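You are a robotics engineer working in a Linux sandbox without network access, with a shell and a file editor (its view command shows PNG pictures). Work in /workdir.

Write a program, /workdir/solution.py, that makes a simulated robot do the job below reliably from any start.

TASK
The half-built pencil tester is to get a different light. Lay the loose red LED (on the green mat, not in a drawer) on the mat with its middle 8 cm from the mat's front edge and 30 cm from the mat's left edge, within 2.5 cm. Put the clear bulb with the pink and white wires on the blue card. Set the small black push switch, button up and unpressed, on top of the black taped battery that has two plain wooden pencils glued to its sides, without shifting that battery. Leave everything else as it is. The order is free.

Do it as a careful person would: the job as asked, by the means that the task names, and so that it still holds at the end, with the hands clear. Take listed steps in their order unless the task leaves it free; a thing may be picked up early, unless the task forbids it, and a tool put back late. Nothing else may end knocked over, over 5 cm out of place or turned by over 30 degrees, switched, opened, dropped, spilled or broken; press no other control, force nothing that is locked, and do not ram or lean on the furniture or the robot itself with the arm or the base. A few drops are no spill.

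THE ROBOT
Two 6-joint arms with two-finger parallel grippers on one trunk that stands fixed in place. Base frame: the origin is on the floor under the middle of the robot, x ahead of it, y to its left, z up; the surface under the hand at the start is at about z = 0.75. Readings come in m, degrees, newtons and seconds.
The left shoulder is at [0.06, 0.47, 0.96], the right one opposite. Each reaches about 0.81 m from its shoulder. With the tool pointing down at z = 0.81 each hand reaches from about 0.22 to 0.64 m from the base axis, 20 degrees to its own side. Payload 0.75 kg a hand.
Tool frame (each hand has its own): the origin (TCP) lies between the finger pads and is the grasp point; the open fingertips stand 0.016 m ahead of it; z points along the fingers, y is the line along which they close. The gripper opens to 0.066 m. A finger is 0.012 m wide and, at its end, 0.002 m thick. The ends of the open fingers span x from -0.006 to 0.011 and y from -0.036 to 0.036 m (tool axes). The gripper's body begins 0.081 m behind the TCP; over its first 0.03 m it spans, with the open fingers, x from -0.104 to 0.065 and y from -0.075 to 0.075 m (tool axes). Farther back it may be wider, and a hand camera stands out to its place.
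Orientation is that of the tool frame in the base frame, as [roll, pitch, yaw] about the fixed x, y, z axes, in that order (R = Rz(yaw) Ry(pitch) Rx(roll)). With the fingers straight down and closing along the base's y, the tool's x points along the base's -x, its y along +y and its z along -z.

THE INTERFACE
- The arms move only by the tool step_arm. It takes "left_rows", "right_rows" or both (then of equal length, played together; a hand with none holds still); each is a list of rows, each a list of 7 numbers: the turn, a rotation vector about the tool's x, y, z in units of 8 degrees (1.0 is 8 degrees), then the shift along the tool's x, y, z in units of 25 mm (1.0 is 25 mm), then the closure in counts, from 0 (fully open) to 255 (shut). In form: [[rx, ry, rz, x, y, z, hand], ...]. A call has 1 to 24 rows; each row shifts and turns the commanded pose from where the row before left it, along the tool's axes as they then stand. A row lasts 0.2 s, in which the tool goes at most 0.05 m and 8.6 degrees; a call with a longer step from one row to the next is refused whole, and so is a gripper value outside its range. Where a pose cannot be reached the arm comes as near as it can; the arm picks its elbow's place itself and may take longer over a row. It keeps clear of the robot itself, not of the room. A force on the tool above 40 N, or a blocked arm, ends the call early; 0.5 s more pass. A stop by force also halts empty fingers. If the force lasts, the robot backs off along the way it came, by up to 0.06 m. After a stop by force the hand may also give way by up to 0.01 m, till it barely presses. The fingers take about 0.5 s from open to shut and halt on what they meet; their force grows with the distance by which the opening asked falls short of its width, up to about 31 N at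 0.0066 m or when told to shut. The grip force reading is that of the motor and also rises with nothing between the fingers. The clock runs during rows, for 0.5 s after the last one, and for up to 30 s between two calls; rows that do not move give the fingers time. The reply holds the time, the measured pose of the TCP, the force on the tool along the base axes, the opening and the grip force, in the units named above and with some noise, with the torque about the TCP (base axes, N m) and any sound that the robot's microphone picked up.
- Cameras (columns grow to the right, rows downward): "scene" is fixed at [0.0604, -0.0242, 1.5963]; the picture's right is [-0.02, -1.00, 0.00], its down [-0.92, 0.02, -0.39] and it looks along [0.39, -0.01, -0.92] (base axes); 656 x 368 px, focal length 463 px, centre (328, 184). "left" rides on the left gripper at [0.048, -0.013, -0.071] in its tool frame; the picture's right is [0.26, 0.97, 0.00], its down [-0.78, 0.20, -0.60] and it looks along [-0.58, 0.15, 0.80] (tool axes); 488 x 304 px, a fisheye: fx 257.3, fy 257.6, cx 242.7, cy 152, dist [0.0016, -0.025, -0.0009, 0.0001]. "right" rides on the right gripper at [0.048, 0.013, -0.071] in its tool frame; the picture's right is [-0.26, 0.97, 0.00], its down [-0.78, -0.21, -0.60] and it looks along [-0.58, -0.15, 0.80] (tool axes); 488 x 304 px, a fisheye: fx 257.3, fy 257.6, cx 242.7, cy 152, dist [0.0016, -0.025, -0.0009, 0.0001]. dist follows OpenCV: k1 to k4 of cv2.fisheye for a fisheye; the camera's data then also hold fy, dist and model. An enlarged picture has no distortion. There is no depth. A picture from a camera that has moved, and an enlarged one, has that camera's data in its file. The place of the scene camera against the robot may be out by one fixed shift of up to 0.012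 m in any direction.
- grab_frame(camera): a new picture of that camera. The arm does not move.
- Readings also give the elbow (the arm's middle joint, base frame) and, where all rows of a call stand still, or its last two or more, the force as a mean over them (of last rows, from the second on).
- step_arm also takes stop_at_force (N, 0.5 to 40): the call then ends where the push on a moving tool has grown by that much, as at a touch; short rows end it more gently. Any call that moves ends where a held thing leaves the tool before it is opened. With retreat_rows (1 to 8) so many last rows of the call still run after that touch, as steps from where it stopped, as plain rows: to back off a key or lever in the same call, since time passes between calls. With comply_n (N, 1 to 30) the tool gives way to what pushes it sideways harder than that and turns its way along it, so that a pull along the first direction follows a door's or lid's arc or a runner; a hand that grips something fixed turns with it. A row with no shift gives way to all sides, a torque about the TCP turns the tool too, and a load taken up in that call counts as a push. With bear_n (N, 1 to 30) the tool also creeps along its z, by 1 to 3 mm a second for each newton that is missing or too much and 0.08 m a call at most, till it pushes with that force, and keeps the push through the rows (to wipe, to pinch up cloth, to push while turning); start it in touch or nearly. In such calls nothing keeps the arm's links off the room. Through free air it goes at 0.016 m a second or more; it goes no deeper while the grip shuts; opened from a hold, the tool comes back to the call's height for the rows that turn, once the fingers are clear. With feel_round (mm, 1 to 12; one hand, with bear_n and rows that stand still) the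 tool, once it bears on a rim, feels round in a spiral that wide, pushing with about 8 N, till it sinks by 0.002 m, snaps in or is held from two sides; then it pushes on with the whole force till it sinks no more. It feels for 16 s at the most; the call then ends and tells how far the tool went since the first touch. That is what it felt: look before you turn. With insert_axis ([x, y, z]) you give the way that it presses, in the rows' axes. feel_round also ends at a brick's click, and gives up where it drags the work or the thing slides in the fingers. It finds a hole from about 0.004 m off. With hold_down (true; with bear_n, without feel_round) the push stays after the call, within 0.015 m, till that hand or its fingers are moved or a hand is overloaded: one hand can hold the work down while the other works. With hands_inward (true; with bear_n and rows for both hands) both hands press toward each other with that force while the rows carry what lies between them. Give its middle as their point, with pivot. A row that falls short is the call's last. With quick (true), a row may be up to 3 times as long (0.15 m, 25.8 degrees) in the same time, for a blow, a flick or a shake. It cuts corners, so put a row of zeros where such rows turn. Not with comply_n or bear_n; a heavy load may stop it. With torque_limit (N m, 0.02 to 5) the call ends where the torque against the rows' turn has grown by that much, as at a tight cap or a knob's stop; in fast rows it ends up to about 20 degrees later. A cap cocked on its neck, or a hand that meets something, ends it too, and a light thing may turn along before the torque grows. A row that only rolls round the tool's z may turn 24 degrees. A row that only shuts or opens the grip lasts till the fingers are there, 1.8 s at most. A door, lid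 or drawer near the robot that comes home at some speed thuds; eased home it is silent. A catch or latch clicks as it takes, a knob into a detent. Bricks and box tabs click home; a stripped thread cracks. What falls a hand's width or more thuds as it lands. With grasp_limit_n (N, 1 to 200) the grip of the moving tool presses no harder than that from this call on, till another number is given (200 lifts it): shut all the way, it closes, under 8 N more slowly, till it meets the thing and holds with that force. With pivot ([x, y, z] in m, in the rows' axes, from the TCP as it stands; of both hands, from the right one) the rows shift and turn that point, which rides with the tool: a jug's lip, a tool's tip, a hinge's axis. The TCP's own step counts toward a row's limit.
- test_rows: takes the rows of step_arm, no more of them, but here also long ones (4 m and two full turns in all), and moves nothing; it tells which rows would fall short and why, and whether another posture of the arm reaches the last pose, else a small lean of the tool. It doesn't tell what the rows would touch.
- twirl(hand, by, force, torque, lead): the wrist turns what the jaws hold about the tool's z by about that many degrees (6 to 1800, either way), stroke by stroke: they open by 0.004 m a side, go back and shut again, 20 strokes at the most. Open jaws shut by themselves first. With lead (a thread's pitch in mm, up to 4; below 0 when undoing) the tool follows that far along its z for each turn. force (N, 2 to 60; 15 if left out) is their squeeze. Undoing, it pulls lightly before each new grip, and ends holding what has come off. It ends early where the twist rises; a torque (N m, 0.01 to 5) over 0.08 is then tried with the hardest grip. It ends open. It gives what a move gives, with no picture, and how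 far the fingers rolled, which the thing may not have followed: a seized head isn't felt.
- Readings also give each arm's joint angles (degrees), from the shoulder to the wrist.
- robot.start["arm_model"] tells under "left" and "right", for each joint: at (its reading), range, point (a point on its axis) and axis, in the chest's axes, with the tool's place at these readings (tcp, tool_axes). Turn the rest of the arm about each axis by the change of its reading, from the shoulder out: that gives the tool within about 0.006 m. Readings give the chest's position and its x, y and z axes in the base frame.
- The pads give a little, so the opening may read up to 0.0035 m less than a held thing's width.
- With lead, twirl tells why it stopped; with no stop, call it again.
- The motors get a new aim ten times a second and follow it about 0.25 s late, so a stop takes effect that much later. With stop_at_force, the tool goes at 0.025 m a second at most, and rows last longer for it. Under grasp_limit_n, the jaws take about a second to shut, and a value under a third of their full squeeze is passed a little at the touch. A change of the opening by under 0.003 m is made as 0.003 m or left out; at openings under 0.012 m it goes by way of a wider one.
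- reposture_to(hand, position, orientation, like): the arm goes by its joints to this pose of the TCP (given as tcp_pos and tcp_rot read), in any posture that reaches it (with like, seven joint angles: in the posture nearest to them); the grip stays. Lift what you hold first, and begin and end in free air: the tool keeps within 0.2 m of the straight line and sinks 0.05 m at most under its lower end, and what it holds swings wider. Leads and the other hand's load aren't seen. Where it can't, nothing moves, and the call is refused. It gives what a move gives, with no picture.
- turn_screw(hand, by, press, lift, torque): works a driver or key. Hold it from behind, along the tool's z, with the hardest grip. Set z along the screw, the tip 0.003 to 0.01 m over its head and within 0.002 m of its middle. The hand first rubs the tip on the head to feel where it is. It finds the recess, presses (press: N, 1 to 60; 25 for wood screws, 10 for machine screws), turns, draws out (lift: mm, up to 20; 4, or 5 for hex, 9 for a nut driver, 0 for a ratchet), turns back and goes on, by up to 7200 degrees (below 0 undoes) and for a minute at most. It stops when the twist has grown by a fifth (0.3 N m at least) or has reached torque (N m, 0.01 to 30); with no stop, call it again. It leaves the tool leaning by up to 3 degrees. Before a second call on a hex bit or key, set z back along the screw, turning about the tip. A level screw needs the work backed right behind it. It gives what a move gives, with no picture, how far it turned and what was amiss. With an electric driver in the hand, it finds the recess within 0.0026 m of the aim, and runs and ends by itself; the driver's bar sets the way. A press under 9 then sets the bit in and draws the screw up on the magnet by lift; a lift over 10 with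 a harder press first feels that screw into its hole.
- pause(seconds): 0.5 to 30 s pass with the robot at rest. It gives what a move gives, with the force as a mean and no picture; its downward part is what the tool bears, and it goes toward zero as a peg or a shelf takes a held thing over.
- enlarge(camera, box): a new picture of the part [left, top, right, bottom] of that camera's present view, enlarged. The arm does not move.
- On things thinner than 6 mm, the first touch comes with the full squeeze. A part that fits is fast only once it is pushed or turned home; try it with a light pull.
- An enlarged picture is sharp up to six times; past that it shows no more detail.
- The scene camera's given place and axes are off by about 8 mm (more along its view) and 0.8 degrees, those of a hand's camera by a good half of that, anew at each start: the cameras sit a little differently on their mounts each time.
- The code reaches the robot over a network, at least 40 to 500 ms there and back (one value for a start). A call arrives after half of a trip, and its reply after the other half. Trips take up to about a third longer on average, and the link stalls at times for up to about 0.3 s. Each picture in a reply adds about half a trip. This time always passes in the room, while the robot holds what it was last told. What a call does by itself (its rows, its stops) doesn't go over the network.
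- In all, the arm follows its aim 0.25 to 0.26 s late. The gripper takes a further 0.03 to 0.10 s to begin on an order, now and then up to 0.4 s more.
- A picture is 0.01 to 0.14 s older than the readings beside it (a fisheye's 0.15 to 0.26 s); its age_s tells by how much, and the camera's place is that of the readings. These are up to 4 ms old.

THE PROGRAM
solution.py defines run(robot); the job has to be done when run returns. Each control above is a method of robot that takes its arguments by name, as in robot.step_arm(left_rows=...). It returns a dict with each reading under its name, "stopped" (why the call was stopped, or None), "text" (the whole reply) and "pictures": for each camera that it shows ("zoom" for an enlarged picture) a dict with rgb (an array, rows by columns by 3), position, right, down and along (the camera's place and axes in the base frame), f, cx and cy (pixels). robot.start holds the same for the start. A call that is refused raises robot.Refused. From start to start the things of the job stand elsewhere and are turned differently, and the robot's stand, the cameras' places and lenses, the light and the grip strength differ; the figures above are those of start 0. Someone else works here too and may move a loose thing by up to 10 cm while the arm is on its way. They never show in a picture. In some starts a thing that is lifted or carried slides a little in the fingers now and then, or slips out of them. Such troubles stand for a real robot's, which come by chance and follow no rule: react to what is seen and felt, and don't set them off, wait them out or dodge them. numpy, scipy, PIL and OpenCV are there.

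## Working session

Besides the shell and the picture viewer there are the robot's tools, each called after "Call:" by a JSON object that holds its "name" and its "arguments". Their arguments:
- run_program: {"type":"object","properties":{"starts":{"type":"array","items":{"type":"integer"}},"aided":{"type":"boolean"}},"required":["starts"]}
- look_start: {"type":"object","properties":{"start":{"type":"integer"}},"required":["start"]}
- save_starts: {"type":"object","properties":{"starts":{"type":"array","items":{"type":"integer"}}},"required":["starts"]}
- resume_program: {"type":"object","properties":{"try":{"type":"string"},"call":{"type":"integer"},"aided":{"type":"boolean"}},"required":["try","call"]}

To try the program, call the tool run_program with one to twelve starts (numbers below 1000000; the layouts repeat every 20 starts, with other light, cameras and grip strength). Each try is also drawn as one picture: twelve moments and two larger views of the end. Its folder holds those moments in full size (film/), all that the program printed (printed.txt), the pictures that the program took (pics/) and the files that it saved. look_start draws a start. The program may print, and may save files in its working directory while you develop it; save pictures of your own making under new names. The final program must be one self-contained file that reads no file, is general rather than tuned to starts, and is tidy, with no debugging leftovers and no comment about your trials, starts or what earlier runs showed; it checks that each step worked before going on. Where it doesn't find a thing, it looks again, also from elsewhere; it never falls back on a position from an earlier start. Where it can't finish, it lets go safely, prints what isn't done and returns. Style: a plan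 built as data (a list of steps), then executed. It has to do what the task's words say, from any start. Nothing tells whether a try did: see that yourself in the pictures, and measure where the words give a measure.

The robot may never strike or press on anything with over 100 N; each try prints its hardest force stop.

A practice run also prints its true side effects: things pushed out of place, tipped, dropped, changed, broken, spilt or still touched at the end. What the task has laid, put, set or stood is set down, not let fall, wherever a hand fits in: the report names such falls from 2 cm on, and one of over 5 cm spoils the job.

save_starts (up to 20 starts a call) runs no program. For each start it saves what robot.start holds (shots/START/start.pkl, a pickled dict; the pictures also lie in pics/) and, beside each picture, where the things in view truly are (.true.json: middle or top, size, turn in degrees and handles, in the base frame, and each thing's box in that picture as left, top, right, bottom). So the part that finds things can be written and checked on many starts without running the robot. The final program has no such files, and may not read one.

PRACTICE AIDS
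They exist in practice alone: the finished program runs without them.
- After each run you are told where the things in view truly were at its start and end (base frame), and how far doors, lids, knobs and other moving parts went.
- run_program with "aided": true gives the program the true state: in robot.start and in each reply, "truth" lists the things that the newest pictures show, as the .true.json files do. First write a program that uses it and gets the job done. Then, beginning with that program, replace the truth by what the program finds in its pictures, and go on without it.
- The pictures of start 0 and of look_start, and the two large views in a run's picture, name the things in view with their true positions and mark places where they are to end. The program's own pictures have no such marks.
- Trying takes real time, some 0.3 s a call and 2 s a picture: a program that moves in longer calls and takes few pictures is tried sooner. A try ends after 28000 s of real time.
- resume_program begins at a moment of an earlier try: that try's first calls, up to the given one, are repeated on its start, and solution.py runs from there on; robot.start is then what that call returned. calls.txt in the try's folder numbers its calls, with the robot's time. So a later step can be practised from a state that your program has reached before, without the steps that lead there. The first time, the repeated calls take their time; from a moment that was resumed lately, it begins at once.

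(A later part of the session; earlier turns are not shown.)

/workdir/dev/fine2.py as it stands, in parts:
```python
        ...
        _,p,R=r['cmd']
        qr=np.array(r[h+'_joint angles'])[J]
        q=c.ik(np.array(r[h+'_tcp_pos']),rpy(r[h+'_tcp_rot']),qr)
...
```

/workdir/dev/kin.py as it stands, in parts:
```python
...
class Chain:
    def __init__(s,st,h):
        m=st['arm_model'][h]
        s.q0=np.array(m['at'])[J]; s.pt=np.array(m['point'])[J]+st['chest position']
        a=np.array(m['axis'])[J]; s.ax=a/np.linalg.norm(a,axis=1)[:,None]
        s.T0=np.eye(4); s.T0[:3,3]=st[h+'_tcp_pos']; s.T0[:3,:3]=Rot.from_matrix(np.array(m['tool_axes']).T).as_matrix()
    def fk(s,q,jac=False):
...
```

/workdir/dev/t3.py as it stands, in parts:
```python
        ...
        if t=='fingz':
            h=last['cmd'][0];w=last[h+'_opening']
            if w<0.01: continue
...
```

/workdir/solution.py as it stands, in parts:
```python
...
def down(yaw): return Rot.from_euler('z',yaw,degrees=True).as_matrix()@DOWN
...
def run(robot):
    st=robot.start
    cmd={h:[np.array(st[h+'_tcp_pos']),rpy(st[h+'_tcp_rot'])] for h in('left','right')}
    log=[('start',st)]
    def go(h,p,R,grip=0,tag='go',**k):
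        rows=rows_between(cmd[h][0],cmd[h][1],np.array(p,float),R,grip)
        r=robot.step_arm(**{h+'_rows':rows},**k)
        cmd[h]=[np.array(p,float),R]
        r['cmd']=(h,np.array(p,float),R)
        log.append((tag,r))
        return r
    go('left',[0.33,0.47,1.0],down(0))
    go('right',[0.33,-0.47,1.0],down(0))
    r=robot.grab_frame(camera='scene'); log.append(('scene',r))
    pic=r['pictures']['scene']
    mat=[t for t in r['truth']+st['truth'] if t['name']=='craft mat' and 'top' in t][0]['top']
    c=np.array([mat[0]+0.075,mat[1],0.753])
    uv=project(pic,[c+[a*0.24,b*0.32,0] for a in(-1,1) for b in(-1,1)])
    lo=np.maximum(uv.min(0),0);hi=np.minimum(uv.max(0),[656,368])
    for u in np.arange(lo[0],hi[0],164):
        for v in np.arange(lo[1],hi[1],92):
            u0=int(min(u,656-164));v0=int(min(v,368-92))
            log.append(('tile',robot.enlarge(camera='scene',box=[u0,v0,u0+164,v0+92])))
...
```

View /workdir/v/a.png

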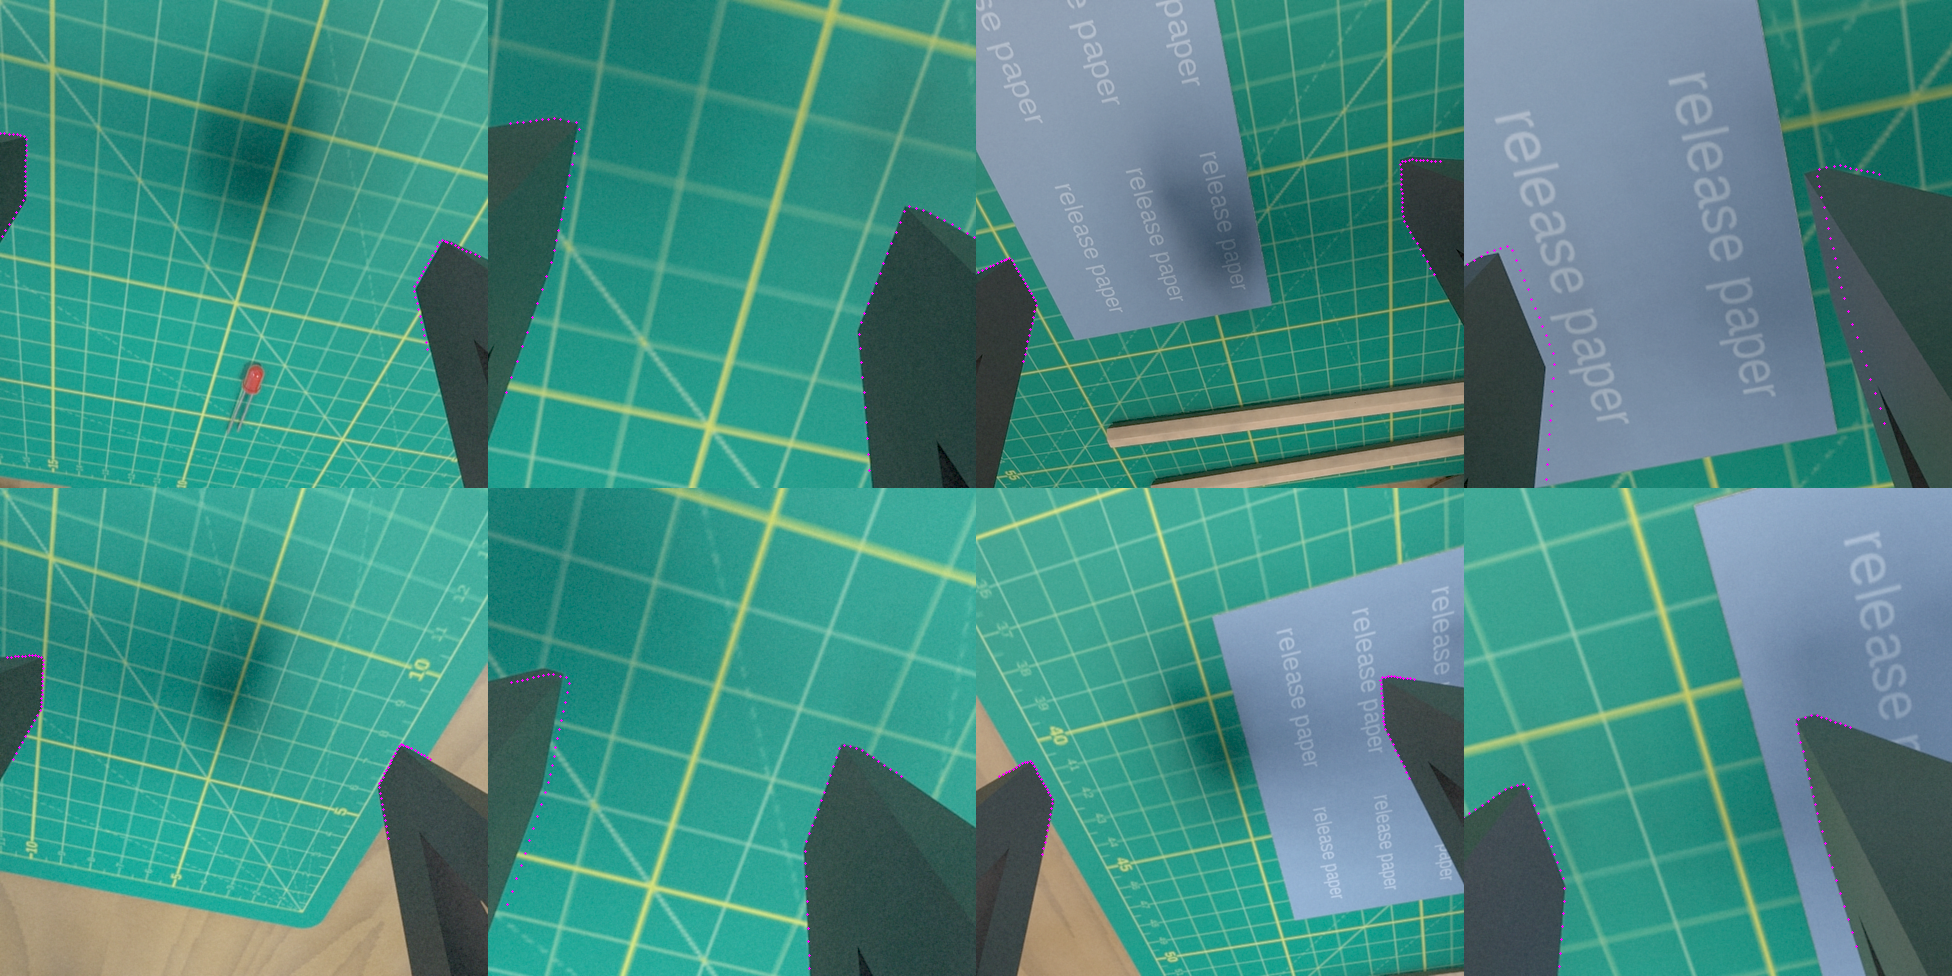

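```bash
mkdir -p /workdir/parts; cd /workdir; cat > parts/a_head.py <<'E'
"""Moves the LED, the wired bulb and the push switch of the pencil tester to their places.

All planning is done in the mat frame: its origin is the mat's front left corner, x runs to the
back, y to the left and z up. The grid printed on the mat tells where each camera truly is, so
the fingertips are steered by what the hand cameras see rather than by the motors' readings.
"""
from dataclasses import dataclass
from itertools import product

import cv2
import numpy as np
from scipy import ndimage
from scipy.spatial.transform import Rotation

MAT_DEPTH, MAT_WIDTH = 0.45, 0.60
GRID_ORIGIN = np.array([0.01, -0.01])   # where the bold lines start, mat frame
GRID_PITCH = 0.05
TABLE_Z = 0.753                         # first guess of the mat's top, base frame

TIP = np.array([0.0033, 0.0, 0.016])    # middle between the fingertips' edges, tool frame
TIP_HALF_WIDTH = 0.00485
FULL_OPENING = 0.066
FINGERS_DOWN = np.diag([-1.0, 1.0, -1.0])


class Trouble(Exception):
    """A step did not work out."""


# ---------------------------------------------------------------- geometry

def pose(rotation=None, position=(0.0, 0.0, 0.0)):
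    matrix = np.eye(4)
    if rotation is not None:
        matrix[:3, :3] = rotation
    matrix[:3, 3] = position
    return matrix


def turn(vector):
    return Rotation.from_rotvec(vector).as_matrix()


def turn_between(first, second):
    """Rotation vector, in the outer frame, that takes one pose's axes to another's."""
    return Rotation.from_matrix(second[:3, :3] @ first[:3, :3].T).as_rotvec()


def spin(angle):
    """Rotation in the plane."""
    return np.array([[np.cos(angle), -np.sin(angle)], [np.sin(angle), np.cos(angle)]])


def heading(vector):
    return np.arctan2(vector[1], vector[0])


def wrap(angle, period=2 * np.pi):
    return (angle + period / 2) % period - period / 2


def unit(vectors):
    return vectors / np.maximum(np.linalg.norm(vectors, axis=-1, keepdims=True), 1e-12)


def lattice(*axes):
    return np.stack(np.meshgrid(*axes, indexing="ij"), -1).reshape(-1, len(axes))


def lifted(matrix, height):
    return pose(position=(0, 0, height)) @ matrix


def hit_plane(camera, rays, height=0.0):
    """Where rays (camera axes) from a camera pose meet a level plane."""
    ways = rays @ camera[:3, :3].T
    return camera[:3, 3] + ways * (height - camera[2, 3]) / np.minimum(ways[..., 2:], -1e-3)


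def on_mat(points, margin=0.0):
    x, y = points[..., 0], points[..., 1]
    return (x > margin) & (x < MAT_DEPTH - margin) & (y < -margin) & (y > margin - MAT_WIDTH)


E
cat > parts/b_view.py <<'E'
# ---------------------------------------------------------------- cameras and the mat's grid

class View:
    """A picture with its lens; `given` is the camera's stated pose, `pose` the one believed."""

    def __init__(self, picture):
        self.rgb = picture["rgb"]
        self.focal = np.array([picture["f"], picture.get("fy", picture["f"])])
        self.centre = np.array([picture["cx"], picture["cy"]]) - 0.5
        self.fisheye = picture["dist"] if picture.get("model") == "fisheye" else None
        axes = np.column_stack([picture["right"], picture["down"], picture["along"]])
        self.given = pose(Rotation.from_matrix(axes).as_matrix(), picture["position"])
        self.pose = self.given
        self.size = np.array(self.rgb.shape[1::-1])

    def _bend(self, angle):
        return angle * np.polyval([*self.fisheye[::-1], 1.0], angle ** 2)

    def pixels(self, points):
        local = (np.asarray(points, float) - self.pose[:3, 3]) @ self.pose[:3, :3]
        across, along = local[..., :2], local[..., 2:]
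        if self.fisheye is None:
            return self.centre + self.focal * across / np.maximum(along, 1e-4)
        angle = np.arctan2(np.linalg.norm(across, axis=-1, keepdims=True), along)
        return self.centre + self.focal * unit(across) * self._bend(np.minimum(angle, 1.5))

    def rays(self, pixels):
        across = (np.asarray(pixels, float) - self.centre) / self.focal
        if self.fisheye is None:
            return unit(np.concatenate([across, np.ones_like(across[..., :1])], -1))
        angles = np.linspace(0, 1.5, 600)
        radius = np.linalg.norm(across, axis=-1, keepdims=True)
        angle = np.interp(radius, self._bend(angles), angles)
        return np.concatenate([unit(across) * np.sin(angle), np.cos(angle)], -1)


def is_green(rgb):
    red, green, blue = np.moveaxis(rgb.astype(np.float32), -1, 0)
    return (green > 1.45 * red) & (green > blue) & (green > 35)


def line_rays(view):
    """Rays to points on the bold yellow lines, and to one pixel along and across from each."""
    rgb = view.rgb.astype(np.float32)
    light = cv2.GaussianBlur(rgb.max(2), (0, 0), 4) + 10
    yellow = (np.minimum(rgb[..., 0], rgb[..., 1]) - rgb[..., 2]) / light
    du, dv, duu, duv, dvv = (ndimage.gaussian_filter(yellow, 1.3, order=order)
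                             for order in ((0, 1), (1, 0), (0, 2), (1, 1), (2, 0)))
    mean, spread = (duu + dvv) / 2, np.hypot((duu - dvv) / 2, duv)
    ridge = spread - mean
    angle = 0.5 * np.arctan2(2 * duv, duu - dvv)
    along = np.stack([np.cos(angle), np.sin(angle)], -1)
    across = np.stack([-along[..., 1], along[..., 0]], -1)
    offset = (du * across[..., 0] + dv * across[..., 1]) / np.maximum(ridge, 1e-6)
    found = ((ridge > 0.028) & (np.abs(mean + spread) < 0.25 * ridge) & (np.abs(offset) < 0.55)
             & is_green(cv2.medianBlur(view.rgb, 15)))
    found[:3] = found[-3:] = found[:, :3] = found[:, -3:] = False
    points = np.argwhere(found)[:, ::-1] + across[found] * offset[found][:, None]
    return view.rays(np.stack([points, points + along[found], points + across[found]]))


def _sort_lines(camera, rays):
    """Per line point: its place, the axis that its line fixes, a pixel's size, and if usable."""
    point, along, across = hit_plane(camera, rays)
    run = np.abs(along - point)
    axis, each = (run[:, 0] > run[:, 1]).astype(int), np.arange(len(point))
    pixel = np.abs(across - point)[each, axis] + 1e-6
    usable = (run[each, axis] < 0.35 * run[each, 1 - axis]) & (pixel < 0.003)
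    return point, axis, pixel, usable & (rays[0] @ camera[2, :3] < -0.25)


def search_grid(camera, rays, tilt, rise):
    """The camera pose, within a tilt and a rise of a guess, in which the lines fall into step."""
    rays = rays[:, ::max(1, rays.shape[1] // 400)]
    _, axis, pixel, usable = _sort_lines(camera, rays)
    usable &= pixel < 0.0016
    turns = turn(lattice(*[np.linspace(-tilt, tilt, 13)] * 3))
    ways = np.einsum("kij,nj->kni", turns, rays[0, usable] @ camera[:3, :3].T)
    slopes = ways[..., :2] / -np.minimum(ways[..., 2:], -1e-3)
    best, best_score = camera, 0.0
    for height in camera[2, 3] + np.linspace(-rise, rise, 11):
        places = camera[:2, 3] - GRID_ORIGIN + slopes * height
        waves = np.stack([np.exp(2j * np.pi / GRID_PITCH * places[:, axis[usable] == k, k]).sum(1)
                          for k in (0, 1)], 1)
        scores = np.abs(waves).sum(1)
        k = scores.argmax()
        if scores[k] > best_score:
            place = camera[:2, 3] - np.angle(waves[k]) * GRID_PITCH / (2 * np.pi)
            best, best_score = pose(turns[k] @ camera[:3, :3], [*place, height]), scores[k]
    return best


def fit_grid(camera, rays):
    """Refines a camera pose on the grid lines; None where they do not pin it down."""
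    if rays.shape[1] < 200:
        return None
    each = np.arange(rays.shape[1])
    for reach in (0.008, 0.005, 0.003, 0.0015, 0, 0, 0):
        point, axis, pixel, usable = _sort_lines(camera, rays)
        miss = wrap((point[:, :2] - GRID_ORIGIN)[each, axis], GRID_PITCH) / pixel
        arm = point - camera[:3, 3]
        by_shift = np.zeros_like(point)
        by_shift[each, axis] = 1
        by_shift[:, 2] = -arm[each, axis] / np.minimum(arm[:, 2], -1e-3)
        slope = np.hstack([by_shift, np.cross(arm, by_shift)]) / pixel[:, None]
        weight = usable / (1 + (miss / np.maximum(reach / pixel, 0.8)) ** 2) ** 2
        normal = slope.T @ (slope * weight[:, None]) + np.diag([2500.0] * 3 + [100.0] * 3)
        step = -np.linalg.solve(normal, slope.T @ (weight * miss))
        camera = pose(turn(step[3:]) @ camera[:3, :3], camera[:3, 3] + step[:3])
    agree = usable & (np.abs(miss) < 1)
    doubt = np.sqrt(np.diag(np.linalg.inv(normal))[:3]).max()
    share = min(agree[axis == k].sum() / max(40, usable[axis == k].sum()) for k in (0, 1))
    return camera if share > 0.45 and doubt < 0.0008 else None


def anchor_on_edges(view, camera):
    """Shifts a pose that fits the grid by whole squares till the mat's outline fits as well."""
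    rgb = cv2.medianBlur(view.rgb, 5)[::3, ::3].astype(np.float32)
    pixels = np.stack(np.meshgrid(*(np.arange(0, n, 3) for n in view.size)), -1)
    points = hit_plane(camera, view.rays(pixels))[..., :2]
    green = points[is_green(rgb)]
    wood = points[(rgb[..., 0] > 1.1 * rgb[..., 1]) & (rgb[..., 1] > 1.1 * rgb[..., 2])
                  & (rgb[..., 0] > 50)]
    shifts = GRID_PITCH * lattice(*[np.arange(-6, 7)] * 2)
    scores = [on_mat(green + shift).sum() - on_mat(wood + shift).sum()
              - 100 * np.linalg.norm(shift) for shift in shifts]
    return pose(position=[*shifts[np.argmax(scores)], 0]) @ camera


class SceneCamera:
    """The fixed camera. It finds the mat and takes sharp pictures of parts of it."""

    def __init__(self, robot):
        self.robot = robot
        self.whole = View(robot.grab_frame(camera="scene")["pictures"]["scene"])
        green = ndimage.binary_opening(is_green(cv2.medianBlur(self.whole.rgb, 5)), np.ones((5, 5)))
        labels, count = ndimage.label(green)
        if count == 0:
            raise Trouble("the mat is not in view")
        mat = np.argwhere(labels == np.bincount(labels[green]).argmax())[:, ::-1]
        self.first_tiles = self._tiles(mat)
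        rays = np.concatenate([line_rays(tile) for tile in self.first_tiles], 1)
        point, along, _ = hit_plane(self.whole.given, rays, TABLE_Z)
        yaw = np.angle(np.exp(4j * heading((along - point).T)).sum()) / 4
        middle = hit_plane(self.whole.given, self.whole.rays(mat.mean(0)), TABLE_Z)
        guess = (pose(position=[MAT_DEPTH / 2, -MAT_WIDTH / 2, 0]) @ pose(turn([0, 0, -yaw]))
                 @ pose(position=-middle) @ self.whole.given)
        camera = fit_grid(search_grid(guess, rays, np.radians(2), 0.035), rays)
        if camera is None:
            raise Trouble("the mat's grid cannot be made out")
        camera = anchor_on_edges(self.whole, camera)
        for view in [self.whole, *self.first_tiles]:
            view.pose = camera
        level = turn([0, 0, turn_between(self.whole.given, camera)[2]])
        shift = camera[:3, 3] - level @ self.whole.given[:3, 3]
        self.base = pose(level, [*shift[:2], -TABLE_Z])

    def _enlarge(self, corner, size):
        corner = np.clip(corner, 0, self.whole.size - size)
        box = [int(value) for value in (*corner, *(corner + size))]
        view = View(self.robot.enlarge(camera="scene", box=box)["pictures"]["zoom"])
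        view.pose = self.whole.pose
        return view

    def _tiles(self, pixels):
        """Enlarged pictures that between them hold all these pixels."""
        size = self.whole.size // 4
        pixels = pixels[((pixels >= 0) & (pixels < self.whole.size)).all(1)]
        if len(pixels) == 0:
            return []
        low = pixels.min(0)
        cells = np.unique((pixels - low) // (size - 6), axis=0)
        return [self._enlarge(low + cell * (size - 6) - 3, size) for cell in cells]

    def survey(self):
        points = lattice(np.linspace(0, MAT_DEPTH, 46), np.linspace(-MAT_WIDTH, 0, 61), [0])
        return self._tiles(self.whole.pixels(points))

    def close_up(self, place):
        size = self.whole.size // 5
        return self._enlarge(self.whole.pixels([*place[:2], 0]) - size / 2, size)


E
cat > parts/c_arm.py <<'E'
# ---------------------------------------------------------------- arms

JOINTS = [0, 1, 3, 4, 5, 6]
# How far a joint's command must lead it (degrees) to move it down and to move it up its range.
FRICTION = np.radians([[-0.16, -1.6, -0.48, -0.25, -0.2, -0.15],
                       [0.14, 0.62, 0.45, 0.25, 0.2, 0.15]])


class Chain:
    """Kinematics of one arm, from the base frame to the fingertips, as its motors read."""

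    def __init__(self, start, side):
        model = start["arm_model"][side]
        self.home = np.radians(model["at"])[JOINTS]
        self.limits = np.radians(model["range"])[JOINTS]
        self.points = np.array(model["point"])[JOINTS] + start["chest position"]
        axes = unit(np.array(model["axis"])[JOINTS])
        self.axes, self.crosses = axes, np.cross(np.eye(3), axes[:, None])
        tool = Rotation.from_matrix(np.transpose(model["tool_axes"])).as_matrix()
        self.tip = pose(tool, start[side + "_tcp_pos"]) @ pose(position=TIP)

    def _frames(self, joints):
        frames = [np.eye(4)]
        for cross, point, angle in zip(self.crosses, self.points, joints - self.home):
            rotation = np.eye(3) + np.sin(angle) * cross + (1 - np.cos(angle)) * cross @ cross
            frames.append(frames[-1] @ pose(rotation, point - rotation @ point))
        return np.array(frames)

    def forward(self, joints):
        return self._frames(joints)[-1] @ self.tip

    def inverse(self, goal, joints):
        """The joint angles near the given ones that reach a pose, or None."""
        for _ in range(25):
            frames = self._frames(joints)
            tip = frames[-1] @ self.tip
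            miss = np.r_[goal[:3, 3] - tip[:3, 3], turn_between(tip, goal)]
            if np.abs(miss).max() < 1e-6:
                return joints
            axes = np.einsum("nij,nj->ni", frames[:-1, :3, :3], self.axes)
            points = np.einsum("nij,nj->ni", frames[:-1, :3, :3], self.points) + frames[:-1, :3, 3]
            slope = np.hstack([np.cross(axes, tip[:3, 3] - points), axes])
            step = slope @ np.linalg.solve(slope.T @ slope + 1e-7 * np.eye(6), miss)
            joints = joints + step * min(1.0, 0.5 / np.abs(step).max())
        return None

    def posture(self, goal):
        """The elbow-up posture for a pose if it leaves every joint some play, or None."""
        wrist = goal[:3, 3] - self.points[1]
        wrist = wrist - goal[:3, 2] * np.linalg.norm(self.tip[:3, 3] - self.points[4])
        if np.linalg.norm(wrist) > 0.61:
            return None
        swing = wrap(heading(wrist) - heading(self.points[4] - self.points[1]))
        joints = self.home.copy()
        joints[0] += swing * self.axes[0, 2]
        roll = wrap(heading(goal[:2, 1]) - heading(self.tip[:2, 1]) - swing)
        joints[5] += roll * np.sign(self.axes[5, 2])
        joints = self.inverse(goal, joints)
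        if joints is None:
            return None
        joints[5] = wrap(joints[5])
        play = np.minimum(joints - self.limits[:, 0], self.limits[:, 1] - joints)
        fine = (play > np.radians([5, 4, 18, 90, 10, 8])).all() and joints[4] > np.radians(12)
        return joints if fine else None


def finger_outline(opening):
    """Points round the outline of both fingertips (tip frame), each with a neighbour along it."""
    points = []
    for side in (-1, 1):
        back = np.array([-TIP_HALF_WIDTH, side * (opening / 2 - 0.00015), 0])
        front = back * [-1, 1, 1]
        outer = front + [0, side * 0.0015, 0]
        corners = [back + 0.012 * np.array([-0.354, side * 0.086, -1]), back, front, outer,
                   outer + 0.006 * np.array([0.221, side * 0.42, -1])]
        for first, second, count in zip(corners, corners[1:], (10, 12, 3, 8)):
            for share in (np.arange(count) + 0.5) / count:
                points.append([first + (second - first) * s for s in (share, share + 0.01 * side)])
    return np.array(points)


class Hand:
    """One arm with its gripper and camera. Poses are those of the fingertips in the mat frame."""

    def __init__(self, robot, side, start):
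        self.robot, self.side = robot, side
        self.chain = Chain(start, side)
        self.lead = FRICTION.copy()
        self.grip = 0.0
        self._read(start)
        self.command = self.reading
        self.stated_mount = np.linalg.inv(self.reading) @ View(start["pictures"][side]).given
        self.mount = None
        self.set_base(np.eye(4))

    def set_base(self, base):
        self.level, self.tilt, self.shift = base[:3, :3], base[:3, :3], base[:3, 3]

    def _true(self, reading):
        return pose(self.tilt @ reading[:3, :3], self.level @ reading[:3, 3] + self.shift)

    def _as_read(self, true):
        return pose(self.tilt.T @ true[:3, :3], self.level.T @ (true[:3, 3] - self.shift))

    def _read(self, reply):
        axes = Rotation.from_euler("xyz", reply[self.side + "_tcp_rot"], degrees=True).as_matrix()
        self.reading = pose(axes, reply[self.side + "_tcp_pos"]) @ pose(position=TIP)
        rounded = np.radians(reply[self.side + "_joint angles"])[JOINTS]
        exact = self.chain.inverse(self.reading, rounded)
        self.joints = rounded if exact is None else exact
        self.opening = reply[self.side + "_opening"]
        self.squeeze = reply[self.side + "_grip_force"]

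    @property
    def pose(self):
        return self._true(self.reading)

    def posture(self, goal):
        return self.chain.posture(self._as_read(goal))

    # -- moving

    def _play(self, commands, **options):
        """Sends the arm through commanded poses, one row for each or more where they are far."""
        rows, to_tool, at = [], pose(position=-TIP), self.command
        for command in commands:
            step = np.linalg.inv(at @ to_tool) @ command @ to_tool
            vector = Rotation.from_matrix(step[:3, :3]).as_rotvec()
            parts = int(max(np.linalg.norm(step[:3, 3]) / 0.048,
                            np.linalg.norm(vector) / np.radians(8.4))) + 1
            for part in range(parts):
                shift = turn(-vector * part / parts) @ step[:3, 3] / parts
                rows.append([*np.degrees(vector) / parts / 8, *shift / 0.025, self.grip])
            at = command
        for first in range(0, len(rows), 24):
            chunk = np.array(rows[first:first + 24]).tolist()
            reply = self.robot.step_arm(**{self.side + "_rows": chunk}, **options)
            self._read(reply)
            if reply["stopped"]:
                self.command = self.reading
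                raise Trouble(f"the {self.side} arm was stopped: {reply['stopped']}")
        self.command = at

    def move(self, *goals, pace=0.02, learn=True):
        """Goes straight through poses; each joint's command leads it by its friction."""
        joints, at = self.joints, self.reading
        aim = self.chain.inverse(self.command, joints)
        aim = joints if aim is None else aim
        commands, ways = [], np.zeros(6, int)
        for goal in map(self._as_read, goals):
            end = self.chain.posture(goal)
            if end is None:
                raise Trouble(f"the {self.side} arm cannot reach there")
            vector, shift = turn_between(at, goal), goal[:3, 3] - at[:3, 3]
            roll = np.array([0, 0, np.sign(self.chain.axes[5, 2]) * (end[5] - joints[5])
                             + self.chain.axes[0, 2] * (end[0] - joints[0])])
            if np.linalg.norm(vector) < 1 and abs(roll[2]) < 2:
                roll[2] = 0
            vector = turn_between(pose(turn(roll)) @ at, goal)
            length = max(np.linalg.norm(shift) / pace,
                         (np.linalg.norm(vector) + abs(roll[2])) / np.radians(6))
            count = int(length) + 1 + (length > 0.5)
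            for share in 1 - (1 - np.arange(1, count + 1) / count) ** 1.3:
                axes = turn(roll * (share - 1)) @ turn(vector * share) @ turn(roll) @ at[:3, :3]
                wanted = self.chain.inverse(pose(axes, at[:3, 3] + shift * share), joints)
                if wanted is None:
                    raise Trouble(f"the {self.side} arm cannot get there")
                moves = np.abs(wanted - joints) > np.radians([0.03, 0.03, 0.05, 0.1, 0.08, 0.2])
                ways = np.where(moves, np.sign(wanted - joints), ways).astype(int)
                aim = np.where(moves, wanted + np.where(ways > 0, *self.lead[::-1]), aim)
                joints = np.where(moves, wanted, joints)
                commands.append(self.chain.forward(aim))
            at = goal
        self._play(commands)
        if learn:
            for joint in np.flatnonzero(ways):
                way = int(ways[joint] > 0)
                change = 0.7 * (aim[joint] - self.joints[joint] - self.lead[way, joint])
                self.lead[way, joint] += change
                self.lead[1 - way, joint] += 0.3 * change
            self.lead = np.clip(self.lead, FRICTION - np.radians(0.7), FRICTION + np.radians(0.7))

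    def miss(self, goal):
        """How far the tips are from a pose, with a degree counted as a millimetre."""
        return max(np.linalg.norm(goal[:3, 3] - self.pose[:3, 3]),
                   np.degrees(np.linalg.norm(turn_between(self.pose, goal))) / 1000)

    def settle(self, goal, within=0.0008):
        """Moves to a pose and trims what friction leaves over."""
        for _ in range(6):
            if self.miss(goal) < within:
                break
            self.move(goal)

    def swing(self, reading):
        """Goes by its joints to a pose (base frame) high above the table."""
        joints = self.chain.posture(reading)
        if joints is None:
            raise Trouble(f"the {self.side} arm cannot reach there")
        tool = reading @ pose(position=-TIP)
        self._read(self.robot.reposture_to(
            hand=self.side, position=tool[:3, 3].tolist(),
            orientation=Rotation.from_matrix(tool[:3, :3]).as_euler("xyz", degrees=True).tolist(),
            like=np.degrees(np.insert(joints, 2, 0)).tolist()))
        self.command = reading

    def park(self):
        self.swing(pose(FINGERS_DOWN, [0.27, 0.56 if self.side == "left" else -0.52, 0.96]))

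    def set_opening(self, opening, **options):
        self.grip = float(np.clip(255 * (1 - opening / FULL_OPENING), 0, 255))
        self._play([self.command] * 2, **options)

    # -- seeing

    def _enlarge(self, whole, points):
        pixels = whole.pixels(points)
        low = np.clip(pixels.min(0), 0, whole.size - 20)
        high = np.clip(pixels.max(0), low + 20, whole.size)
        reply = self.robot.enlarge(camera=self.side, box=[int(value) for value in (*low, *high)])
        return View(reply["pictures"]["zoom"])

    def calibrate(self):
        """Finds how the camera sits on the gripper from the outline of the fingertips."""
        self.set_opening(0.044)
        self._read(self.robot.pause(seconds=0.5))
        whole = View(self.robot.grab_frame(camera=self.side)["pictures"][self.side])
        whole.pose = self.stated_mount
        view = self._enlarge(whole, lattice([-0.024, 0.02], [-0.042, 0.042], [0]))
        view.pose = self.stated_mount
        outline, light = finger_outline(self.opening), np.log(view.rgb[..., 1] + np.float32(8))
        shift = np.zeros(3)
        for step, count, blur in ((0.0012, 9, 3.5), (0.0004, 4, 1.6), (0.00012, 4, 0.9)):
            span = np.arange(-count, count + 1) * step
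            shifts = shift + lattice(span, span, span * 2.5) @ self.stated_mount[:3, :3].T
            pixels = view.pixels(outline - shifts[:, None, None])
            outward = unit(pixels[:, :, 1] - pixels[:, :, 0])[..., ::-1] * [1, -1] * blur
            smooth = cv2.GaussianBlur(light, (0, 0), blur)
            outside, inside = (ndimage.map_coordinates(
                smooth, (pixels[:, :, 0] + side * outward).T[::-1], order=1, mode="nearest")
                for side in (1, -1))
            contrast = np.clip(outside - inside, -0.5, 0.6)
            best = contrast.mean(0).argmax()
            shift = shifts[best]
        if np.mean(contrast[:, best] > 0.12) < 0.75:
            raise Trouble(f"the {self.side} camera does not make out its fingertips")
        self.mount = pose(position=shift) @ self.stated_mount

    def look(self, first=False):
        """Takes a picture and learns from the grid in it where the hand truly is."""
        view = View(self.robot.grab_frame(camera=self.side)["pictures"][self.side])
        self.reading = view.given @ np.linalg.inv(self.stated_mount)
        guess, rays = self.pose @ self.mount, line_rays(view)
        camera = None if first else fit_grid(guess, rays)
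        if camera is None and rays.shape[1]:
            camera = fit_grid(search_grid(guess, rays, np.radians(9), 0.02), rays)
        if camera is None:
            raise Trouble(f"the {self.side} camera does not make out the mat's grid")
        view.pose = anchor_on_edges(view, camera) if first else camera
        true = view.pose @ np.linalg.inv(self.mount)
        self.tilt = true[:3, :3] @ self.reading[:3, :3].T
        self.shift = true[:3, 3] - self.level @ self.reading[:3, 3]
        return view

    def close_up(self, whole, place, radius):
        """An enlarged picture of what lies round a place that `whole` has just shown."""
        view = self._enlarge(whole, np.array(place) + lattice(*[[-radius, radius]] * 2, [0]))
        view.pose = self._true(view.given @ np.linalg.inv(self.stated_mount)) @ self.mount
        return view


E
cat > dev/collect.py <<'E'
import pickle
def tool(xy,z,yaw,lean=0):
    return pose(turn([0,0,yaw])@FINGERS_DOWN@turn([0,lean,0]),[*xy,z])
def run(robot):
    np.set_printoptions(precision=2,suppress=True,linewidth=200)
    st=robot.start
    H={s:Hand(robot,s,st) for s in('left','right')}
    for h in H.values():
        h.park(); print('park',(h.reading[:3,3]-h.command[:3,3])*1000,np.degrees(turn_between(h.command,h.reading)))
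    sc=SceneCamera(robot)
    mat=[t for t in st['truth'] if t['name']=='craft mat' and 'top' in t][0]['top']
    org=np.array([mat[0]+0.075-0.225,mat[1]+0.3,0.753])
    print('base err',(sc.base@[*org,1])[:3]*1000,np.degrees(turn_between(np.eye(4),sc.base)),len(sc.first_tiles))
    out={'tiles':sc.first_tiles,'org':org,'whole':sc.whole,'hand':[]}
    for s,h in H.items():
        h.set_base(sc.base)
        P=tool((0.12,-0.13 if s=='left' else -0.40),0.13,0)
        h.swing(h._as_read(P))
        h.calibrate(); print(s,'mount',(h.mount-h.stated_mount)[:3,3]*1000)
        v=h.look(True); print('shift',(h.shift+org)*1000,np.degrees(turn_between(np.eye(4),pose(h.tilt))))
        out['hand'].append(v)
        xy=(0.04,-0.22) if s=='left' else (0.16,-0.42)
        for z,yaw,lean in((0.03,0.5,0),(0.008,0.5,0),(0.002,0.5,0),(-0.003,0.5,0)):
            G=tool(xy,z,yaw,lean)
            E=[]
            for i in range(4 if z>0 else 2):
                h.move(G,learn=z>0);E.append((h.pose-G)[:3,3]*1000)
                if h.miss(G)<0.0006:break
            v=h.look()
            print(z,np.array(E).round(1).tolist(),'true',(h.pose-G)[:3,3]*1000,np.degrees(turn_between(G,h.pose)),'shift',(h.shift+org)*1000)
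        print(np.degrees(h.lead))
        h.move(tool(xy,0.12,0.5));h.park()
    pickle.dump({k:([x.__dict__ for x in v] if isinstance(v,list) else getattr(v,'__dict__',v)) for k,v in out.items()},open('log.pkl','wb'))
E
cat parts/*.py dev/collect.py > solution.py; python3 -c "import solution"
```

```text
(no output)
```

Call:
{"name": "run_program", "arguments": {"starts": [1,5], "aided": true}}

```text
start 1: the program ran to its end; ended at 51 s after 65 calls; force stops 0; side effects: none; picture: runs/004_start1/film.png
truly, at the start (base frame, m): push switch middle [0.462, -0.056, 0.756], turned -58.0 degrees; taped battery middle [0.427, 0.073, 0.762], turned -81.0 degrees; wired led middle [0.51, -0.017, 0.756], turned 115.0 degrees; release card middle [0.32, -0.14, 0.753], turned -90.0 degrees; led middle [0.322, 0.233, 0.756], turned -90.0 degrees; craft mat top [0.374, 0.005, 0.753], turned -90.0 degrees; tester button middle [0.439, 0.376, 0.777], slid to -0.0 (shut 0.0, open 0.002); wire middle [0.467, 0.159, 0.756]; finished pencil tester middle [0.441, 0.381, 0.762], turned -15.0 degrees; battery meter middle [0.57, 0.385, 0.762], turned -98.0 degrees; wire middle [0.419, 0.075, 0.772]; glued pencil middle [0.41, 0.087, 0.762], turned 9.0 degrees; battery clip middle [0.453, 0.077, 0.762], turned -81.0 degrees; pencil middle [0.373, -0.24, 0.756], turned -2.0 degrees; glued pencil middle [0.414, 0.053, 0.762], turned 9.0 degrees; pencil middle [0.378, -0.27, 0.756], turned 2.0 degrees
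truly, at the end (base frame, m): push switch middle [0.462, -0.056, 0.756], turned -58.0 degrees; taped battery middle [0.427, 0.073, 0.762], turned -81.0 degrees; release card middle [0.32, -0.14, 0.753], turned -90.0 degrees; craft mat top [0.374, 0.005, 0.753], turned -90.0 degrees; soldering iron middle [0.414, -0.507, 0.784], turned -90.0 degrees; soldering iron stand middle [0.415, -0.49, 0.773], turned -90.0 degrees; glass test dish middle [0.445, 0.72, 0.765], turned -90.0 degrees; brass wool tin middle [0.42, -0.326, 0.766], turned -90.0 degrees; finished pencil tester middle [0.441, 0.381, 0.762], turned -15.0 degrees; pencil middle [0.378, -0.27, 0.756], turned 2.0 degrees; water beaker middle [0.44, 0.825, 0.796], turned -90.0 degrees; pencil middle [0.373, -0.24, 0.756], turned -2.0 degrees; electric pencil sharpener middle [0.595, 0.5, 0.798], turned -90.0 degrees; shavings drawer middle [0.58, 0.5, 0.764], slid to -0.0 (shut 0.0, open 0.048); solder reel middle [0.571, -0.609, 0.762], turned -70.0 degrees; glue gun cord middle [0.6, -0.595, 0.757]
truly, parts that move: tester button slides from 0 (shut) to 2 (open) mm: -0 at the start, -0 to -0 on the way, -0 at the end; push switch button slides from 0 (shut) to 2 (open) mm: -0 at the start, -0 to -0 on the way, -0 at the end; shavings drawer slides from 0 (shut) to 48 (open) mm: -0 at the start, -0 to -0 on the way, -0 at the end
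park [ 0.37 -0.33 -4.93] [-0.5   1.2  -0.19]
park [ 0.19  0.71 -3.63] [0.4 1.1 0.1]
base err [ 3.01 14.51  0.  ] [ 0.   0.  -0.9] 10
left mount [-8.24  2.45 12.68]
shift [ 1.14  5.6  -1.01] [ 2.58 -2.14 -0.97]
0.03 [[-1.6, 3.8, -6.0], [-0.8, 2.7, -5.4], [0.1, 0.8, -1.5], [-0.1, -0.9, -0.0]] true [-0.48 -3.26 -1.7 ] [-0.65  0.12 -0.78] shift [ 0.61  4.03 -2.99]
0.008 [[-0.5, 2.7, -1.3], [0.1, -2.0, 0.1], [-1.4, -0.2, -1.7], [-0.3, 0.1, -0.5]] true [-0.27 -0.76 -0.3 ] [ 0.09  0.14 -0.24] shift [-0.02  4.14 -2.92]
0.002 [[0.9, -1.5, 2.1], [0.5, 0.4, -1.2], [-1.0, 1.0, -2.1], [-0.6, 1.1, -1.9]] true [ 0.16  0.24 -1.43] [0.26 0.19 0.19] shift [ 0.07  3.89 -2.71]
-0.003 [[0.6, -0.7, 3.0], [0.6, -0.8, 3.0]] true [ 1.22 -1.83  3.48] [-0.28 -0.06  0.15] shift [ 0.28  3.76 -2.38]
[[-0.22 -2.3  -0.69 -0.09 -0.03 -0.14]
 [ 0.1  -0.08  0.08  0.14  0.16  0.34]]
right mount [-5.32 -1.28 10.89]
shift [ 2.98  6.85 -0.76] [-1.45 -1.05  1.68]
0.03 [[-3.8, -3.7, -8.5], [-0.9, -1.3, -6.9], [-0.6, -2.2, -4.1], [-1.4, -1.4, -2.2]] true [-1.69 -1.98 -3.78] [-0.6   0.25  0.39] shift [ 1.91  6.43 -2.36]
0.008 [[-1.8, -1.5, -3.0], [-0.9, -1.6, -3.6], [-0.5, 0.1, -1.1], [-0.6, -0.8, -1.4]] true [ 0.19  0.46 -0.  ] [-0.19 -0.09  0.33] shift [ 2.21  7.85 -0.63]
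0.002 [[-1.9, -0.2, -1.1], [-1.0, -0.3, -1.0], [1.6, -0.8, -0.7], [1.4, 0.3, 0.1]] true [ 2.16 -0.98 -0.66] [ 0.13 -0.11 -0.1 ] shift [ 2.28  6.75 -1.32]
-0.003 [[1.5, 0.2, 3.4], [1.5, 0.2, 3.3]] true [1.41 0.32 3.46] [ 0.27 -0.13  0.04] shift [ 1.73  7.17 -1.12]
[[-0.15 -2.28 -0.73 -0.02 -0.35 -0.14]
 [ 0.12 -0.07  0.31  0.23  0.18  0.11]]

start 5: the program crashed; ended at 53 s after 44 calls; force stops 0; side effects: none; picture: runs/004_start5/film.png
truly, at the start (base frame, m): push switch middle [0.51, 0.031, 0.756], turned 64.0 degrees; taped battery middle [0.477, 0.173, 0.762], turned -81.0 degrees; release card middle [0.37, -0.04, 0.753], turned -90.0 degrees; led middle [0.41, 0.36, 0.756], turned -90.0 degrees; craft mat top [0.424, 0.105, 0.753], turned -90.0 degrees; soldering iron middle [0.464, -0.406, 0.784], turned -90.0 degrees; pliers middle [0.457, -0.801, 0.758], turned -90.0 degrees; wire middle [0.469, 0.175, 0.772]; glued pencil middle [0.46, 0.188, 0.762], turned 9.0 degrees; wire middle [0.517, 0.259, 0.756]; soldering iron cord middle [0.624, -0.619, 0.76]; soldering iron stand middle [0.465, -0.39, 0.773], turned -90.0 degrees; battery clip middle [0.503, 0.177, 0.762], turned -81.0 degrees; glued pencil middle [0.464, 0.153, 0.762], turned 9.0 degrees; solder reel middle [0.621, -0.508, 0.762], turned -70.0 degrees; finished pencil tester middle [0.491, 0.481, 0.762], turned -15.0 degrees
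truly, at the end (base frame, m): push switch middle [0.51, 0.031, 0.756], turned 64.0 degrees; taped battery middle [0.477, 0.173, 0.762], turned -81.0 degrees; release card middle [0.37, -0.04, 0.753], turned -90.0 degrees; led middle [0.41, 0.36, 0.756], turned -90.0 degrees; craft mat top [0.424, 0.105, 0.753], turned -90.0 degrees; push switch button middle [0.51, 0.031, 0.762], slid to -0.0 (shut 0.0, open 0.002); pencil middle [0.423, -0.14, 0.756], turned -2.0 degrees; craft mat middle [0.499, 0.105, 0.751], turned -90.0 degrees; pencil middle [0.428, -0.17, 0.756], turned 2.0 degrees; glued pencil middle [0.464, 0.153, 0.762], turned 9.0 degrees; glued pencil middle [0.46, 0.187, 0.762], turned 9.0 degrees; brass wool tin middle [0.47, -0.226, 0.766], turned -90.0 degrees; wire middle [0.517, 0.259, 0.756]; finished pencil tester middle [0.491, 0.481, 0.762], turned -15.0 degrees; beech block middle [0.453, 0.711, 0.754], turned -103.0 degrees; acrylic bar middle [0.487, 0.694, 0.752], turned -88.0 degrees
truly, parts that move: tester button slides from 0 (shut) to 2 (open) mm: -0 at the start, -0 to -0 on the way, -0 at the end; push switch button slides from 0 (shut) to 2 (open) mm: -0 at the start, -0 to -0 on the way, -0 at the end
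park [-0.42 -1.12 -5.11] [-0.5   1.5  -0.29]
park [ 1.88 -1.9  -3.45] [-0.   0.8 -0. ]
base err [-5.59 10.86 -0.  ] [0.   0.   0.14] 7
left mount [-1.28 -2.14  1.6 ]
shift [0.47 2.15 0.42] [0.6  1.13 1.9 ]
0.03 [[-3.4, 4.6, -6.0], [-1.9, 2.1, -4.0], [-0.7, -0.5, -1.0], [0.8, 0.4, 0.2]] true [ 2.87  2.62 -1.07] [ 0.31 -0.49 -0.09] shift [ 2.48  5.13 -0.48]
0.008 [[0.3, 1.5, -0.5], [-0.6, 0.3, -0.6], [0.2, -0.7, 0.2], [1.1, -1.0, 0.6]] true [ 0.98 -1.68  0.29] [-0.08 -0.21 -0.37] shift [ 2.73  5.12 -0.54]
0.002 [[0.3, 0.3, -0.2]] true [-0.31  0.22 -0.85] [ 0.21 -0.14 -0.28] shift [ 3.01  5.17 -0.27]
-0.003 [[0.4, 0.6, 3.9], [0.9, 0.2, 3.9]] true [-0.03 -0.34  3.59] [-0.07 -0.24 -0.42] shift [ 2.72  5.36 -0.34]
[[-0.06 -2.22 -0.68 -0.35 -0.1  -0.18]
 [ 0.23  0.02 -0.02  0.12  0.26  0.27]]
right mount [1.1  2.61 1.29]
shift [-1.03 -0.62  5.13] [ 2.7   3.18 -1.23]
0.03 [[-3.2, -4.2, -11.7], [-1.2, -1.2, -9.3], [0.2, -0.8, -4.6], [-0.3, -2.4, -4.1]] true [-0.6  -2.81 -5.89] [-0.45  0.18 -0.39] shift [-1.62 -0.67  3.2 ]
Traceback (most recent call last):
  File "solution.py", line 565, in run
    h.move(G,learn=z>0);E.append((h.pose-G)[:3,3]*1000)
    ~~~~~~^^^^^^^^^^^^^
  File "solution.py", line 420, in move
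    raise Trouble(f"the {self.side} arm cannot reach there")
<run_path>.Trouble: the right arm cannot reach there
```

```bash
cd /workdir; cat runs/004_*/printed.txt; cat runs/004_start1/calls.txt | head -30 | tr '\n' ';'
```

```text
park [ 0.37 -0.33 -4.93] [-0.5   1.2  -0.19]
park [ 0.19  0.71 -3.63] [0.4 1.1 0.1]
base err [ 3.01 14.51  0.  ] [ 0.   0.  -0.9] 10
left mount [-8.24  2.45 12.68]
shift [ 1.14  5.6  -1.01] [ 2.58 -2.14 -0.97]
0.03 [[-1.6, 3.8, -6.0], [-0.8, 2.7, -5.4], [0.1, 0.8, -1.5], [-0.1, -0.9, -0.0]] true [-0.48 -3.26 -1.7 ] [-0.65  0.12 -0.78] shift [ 0.61  4.03 -2.99]
0.008 [[-0.5, 2.7, -1.3], [0.1, -2.0, 0.1], [-1.4, -0.2, -1.7], [-0.3, 0.1, -0.5]] true [-0.27 -0.76 -0.3 ] [ 0.09  0.14 -0.24] shift [-0.02  4.14 -2.92]
0.002 [[0.9, -1.5, 2.1], [0.5, 0.4, -1.2], [-1.0, 1.0, -2.1], [-0.6, 1.1, -1.9]] true [ 0.16  0.24 -1.43] [0.26 0.19 0.19] shift [ 0.07  3.89 -2.71]
-0.003 [[0.6, -0.7, 3.0], [0.6, -0.8, 3.0]] true [ 1.22 -1.83  3.48] [-0.28 -0.06  0.15] shift [ 0.28  3.76 -2.38]
[[-0.22 -2.3  -0.69 -0.09 -0.03 -0.14]
 [ 0.1  -0.08  0.08  0.14  0.16  0.34]]
right mount [-5.32 -1.28 10.89]
shift [ 2.98  6.85 -0.76] [-1.45 -1.05  1.68]
0.03 [[-3.8, -3.7, -8.5], [-0.9, -1.3, -6.9], [-0.6, -2.2, -4.1], [-1.4, -1.4, -2.2]] true [-1.69 -1.98 -3.78] [-0.6   0.25  0.39] shift [ 1.91  6.43 -2.36]
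0.008 [[-1.8, -1.5, -3.0], [-0.9, -1.6, -3.6], [-0.5, 0.1, -1.1], [-0.6, -0.8, -1.4]] true [ 0.19  0.46 -0.  ] [-0.19 -0.09  0.33] shift [ 2.21  7.85 -0.63]
0.002 [[-1.9, -0.2, -1.1], [-1.0, -0.3, -1.0], [1.6, -0.8, -0.7], [1.4, 0.3, 0.1]] true [ 2.16 -0.98 -0.66] [ 0.13 -0.11 -0.1 ] shift [ 2.28  6.75 -1.32]
-0.003 [[1.5, 0.2, 3.4], [1.5, 0.2, 3.3]] true [1.41 0.32 3.46] [ 0.27 -0.13  0.04] shift [ 1.73  7.17 -1.12]
[[-0.15 -2.28 -0.73 -0.02 -0.35 -0.14]
 [ 0.12 -0.07  0.31  0.23  0.18  0.11]]
park [-0.42 -1.12 -5.11] [-0.5   1.5  -0.29]
park [ 1.88 -1.9  -3.45] [-0.   0.8 -0. ]
base err [-5.59 10.86 -0.  ] [0.   0.   0.14] 7
left mount [-1.28 -2.14  1.6 ]
shift [0.47 2.15 0.42] [0.6  1.13 1.9 ]
0.03 [[-3.4, 4.6, -6.0], [-1.9, 2.1, -4.0], [-0.7, -0.5, -1.0], [0.8, 0.4, 0.2]] true [ 2.87  2.62 -1.07] [ 0.31 -0.49 -0.09] shift [ 2.48  5.13 -0.48]
0.008 [[0.3, 1.5, -0.5], [-0.6, 0.3, -0.6], [0.2, -0.7, 0.2], [1.1, -1.0, 0.6]] true [ 0.98 -1.68  0.29] [-0.08 -0.21 -0.37] shift [ 2.73  5.12 -0.54]
0.002 [[0.3, 0.3, -0.2]] true [-0.31  0.22 -0.85] [ 0.21 -0.14 -0.28] shift [ 3.01  5.17 -0.27]
-0.003 [[0.4, 0.6, 3.9], [0.9, 0.2, 3.9]] true [-0.03 -0.34  3.59] [-0.07 -0.24 -0.42] shift [ 2.72  5.36 -0.34]
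[[-0.06 -2.22 -0.68 -0.35 -0.1  -0.18]
 [ 0.23  0.02 -0.02  0.12  0.26  0.27]]
right mount [1.1  2.61 1.29]
shift [-1.03 -0.62  5.13] [ 2.7   3.18 -1.23]
0.03 [[-3.2, -4.2, -11.7], [-1.2, -1.2, -9.3], [0.2, -0.8, -4.6], [-0.3, -2.4, -4.1]] true [-0.6  -2.81 -5.89] [-0.45  0.18 -0.39] shift [-1.62 -0.67  3.2 ]
Traceback (most recent call last):
  File "solution.py", line 565, in run
    h.move(G,learn=z>0);E.append((h.pose-G)[:3,3]*1000)
    ~~~~~~^^^^^^^^^^^^^
  File "solution.py", line 420, in move
    raise Trouble(f"the {self.side} arm cannot reach there")
<run_path>.Trouble: the right arm cannot reach there
1 1.8 s reposture_to;2 3.8 s reposture_to;3 3.8 s grab_frame;4 4.0 s enlarge;5 4.0 s enlarge;6 4.1 s enlarge;7 4.2 s enlarge;8 4.3 s enlarge;9 4.4 s enlarge;10 4.5 s enlarge;11 4.6 s enlarge;12 4.7 s enlarge;13 4.8 s enlarge;14 8.0 s reposture_to;15 9.2 s step_arm;16 10.2 s pause;17 10.3 s grab_frame;18 10.4 s enlarge;19 10.6 s grab_frame;20 13.5 s step_arm;21 14.3 s step_arm;22 15.0 s step_arm;23 15.8 s step_arm;24 15.9 s grab_frame;25 17.1 s step_arm;26 18.0 s step_arm;27 18.8 s step_arm;28 19.6 s step_arm;29 19.6 s grab_frame;30 20.4 s step_arm;
```

```bash
cd /workdir; cat > dev/fric.py <<'E'
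import pickle
def tool(xy,z,yaw,lean=0):
    return pose(turn([0,0,yaw])@FINGERS_DOWN@turn([0,lean,0]),[*xy,z])
def run(robot):
    st=robot.start
    H={s:Hand(robot,s,st) for s in('left','right')}
    for h in H.values(): h.park()
    sc=SceneCamera(robot)
    mat=[t for t in st['truth'] if t['name']=='craft mat' and 'top' in t][0]['top']
    org=np.array([mat[0]+0.075-0.225,mat[1]+0.3,0.753])
    print('base err',(sc.base@[*org,1])[:3]*1000,np.degrees(turn_between(np.eye(4),sc.base)),len(sc.first_tiles))
    out={'tiles':[v.__dict__ for v in sc.first_tiles],'org':org,'whole':sc.whole.__dict__,'fr':[],'start':{k:v for k,v in st.items() if k!='pictures'}}
    rng=np.random.default_rng(int(abs(st['left_tcp_pos'][0])*1e4))
    for s,h in H.items():
        k=0
        while k<4:
            G=tool((rng.uniform(0.28,0.56),rng.uniform(-0.2,0.25)),0.85,rng.uniform(-2.5,2.5),rng.uniform(-0.4,0.4)*(rng.random()<0.5))
            q=h.chain.posture(G)
            if q is None or q[2]<np.radians(40): continue
            k+=1
            h.swing(lifted(G,0.04))
            sg=rng.choice([-1,1],6);D=np.radians([0.8,2,1.2,1,1,1])
            aim=q+sg*D
            h._play([h.chain.forward(aim)]*2)
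            for i in range(4):
                new=q+sg*D*(-1)**(i+1)
                n=(4,1)[i//2]
                prev=h.joints
                h._play([h.chain.forward(aim+(new-aim)*t) for t in 1-(1-np.arange(1,n+1)/n)**2])
                j1=h.joints
                h._read(robot.pause(seconds=0.5))
                out['fr'].append((s,n,new,prev,j1,h.joints,h.chain._frames(h.joints),h.chain.points,h.chain.axes,h.reading))
                aim=new
        h.swing(lifted(G,0.1));h.park()
    pickle.dump(out,open('log.pkl','wb'))
E
cat parts/*.py dev/fric.py > solution.py; python3 -c "import solution"
```

```text
(no output)
```

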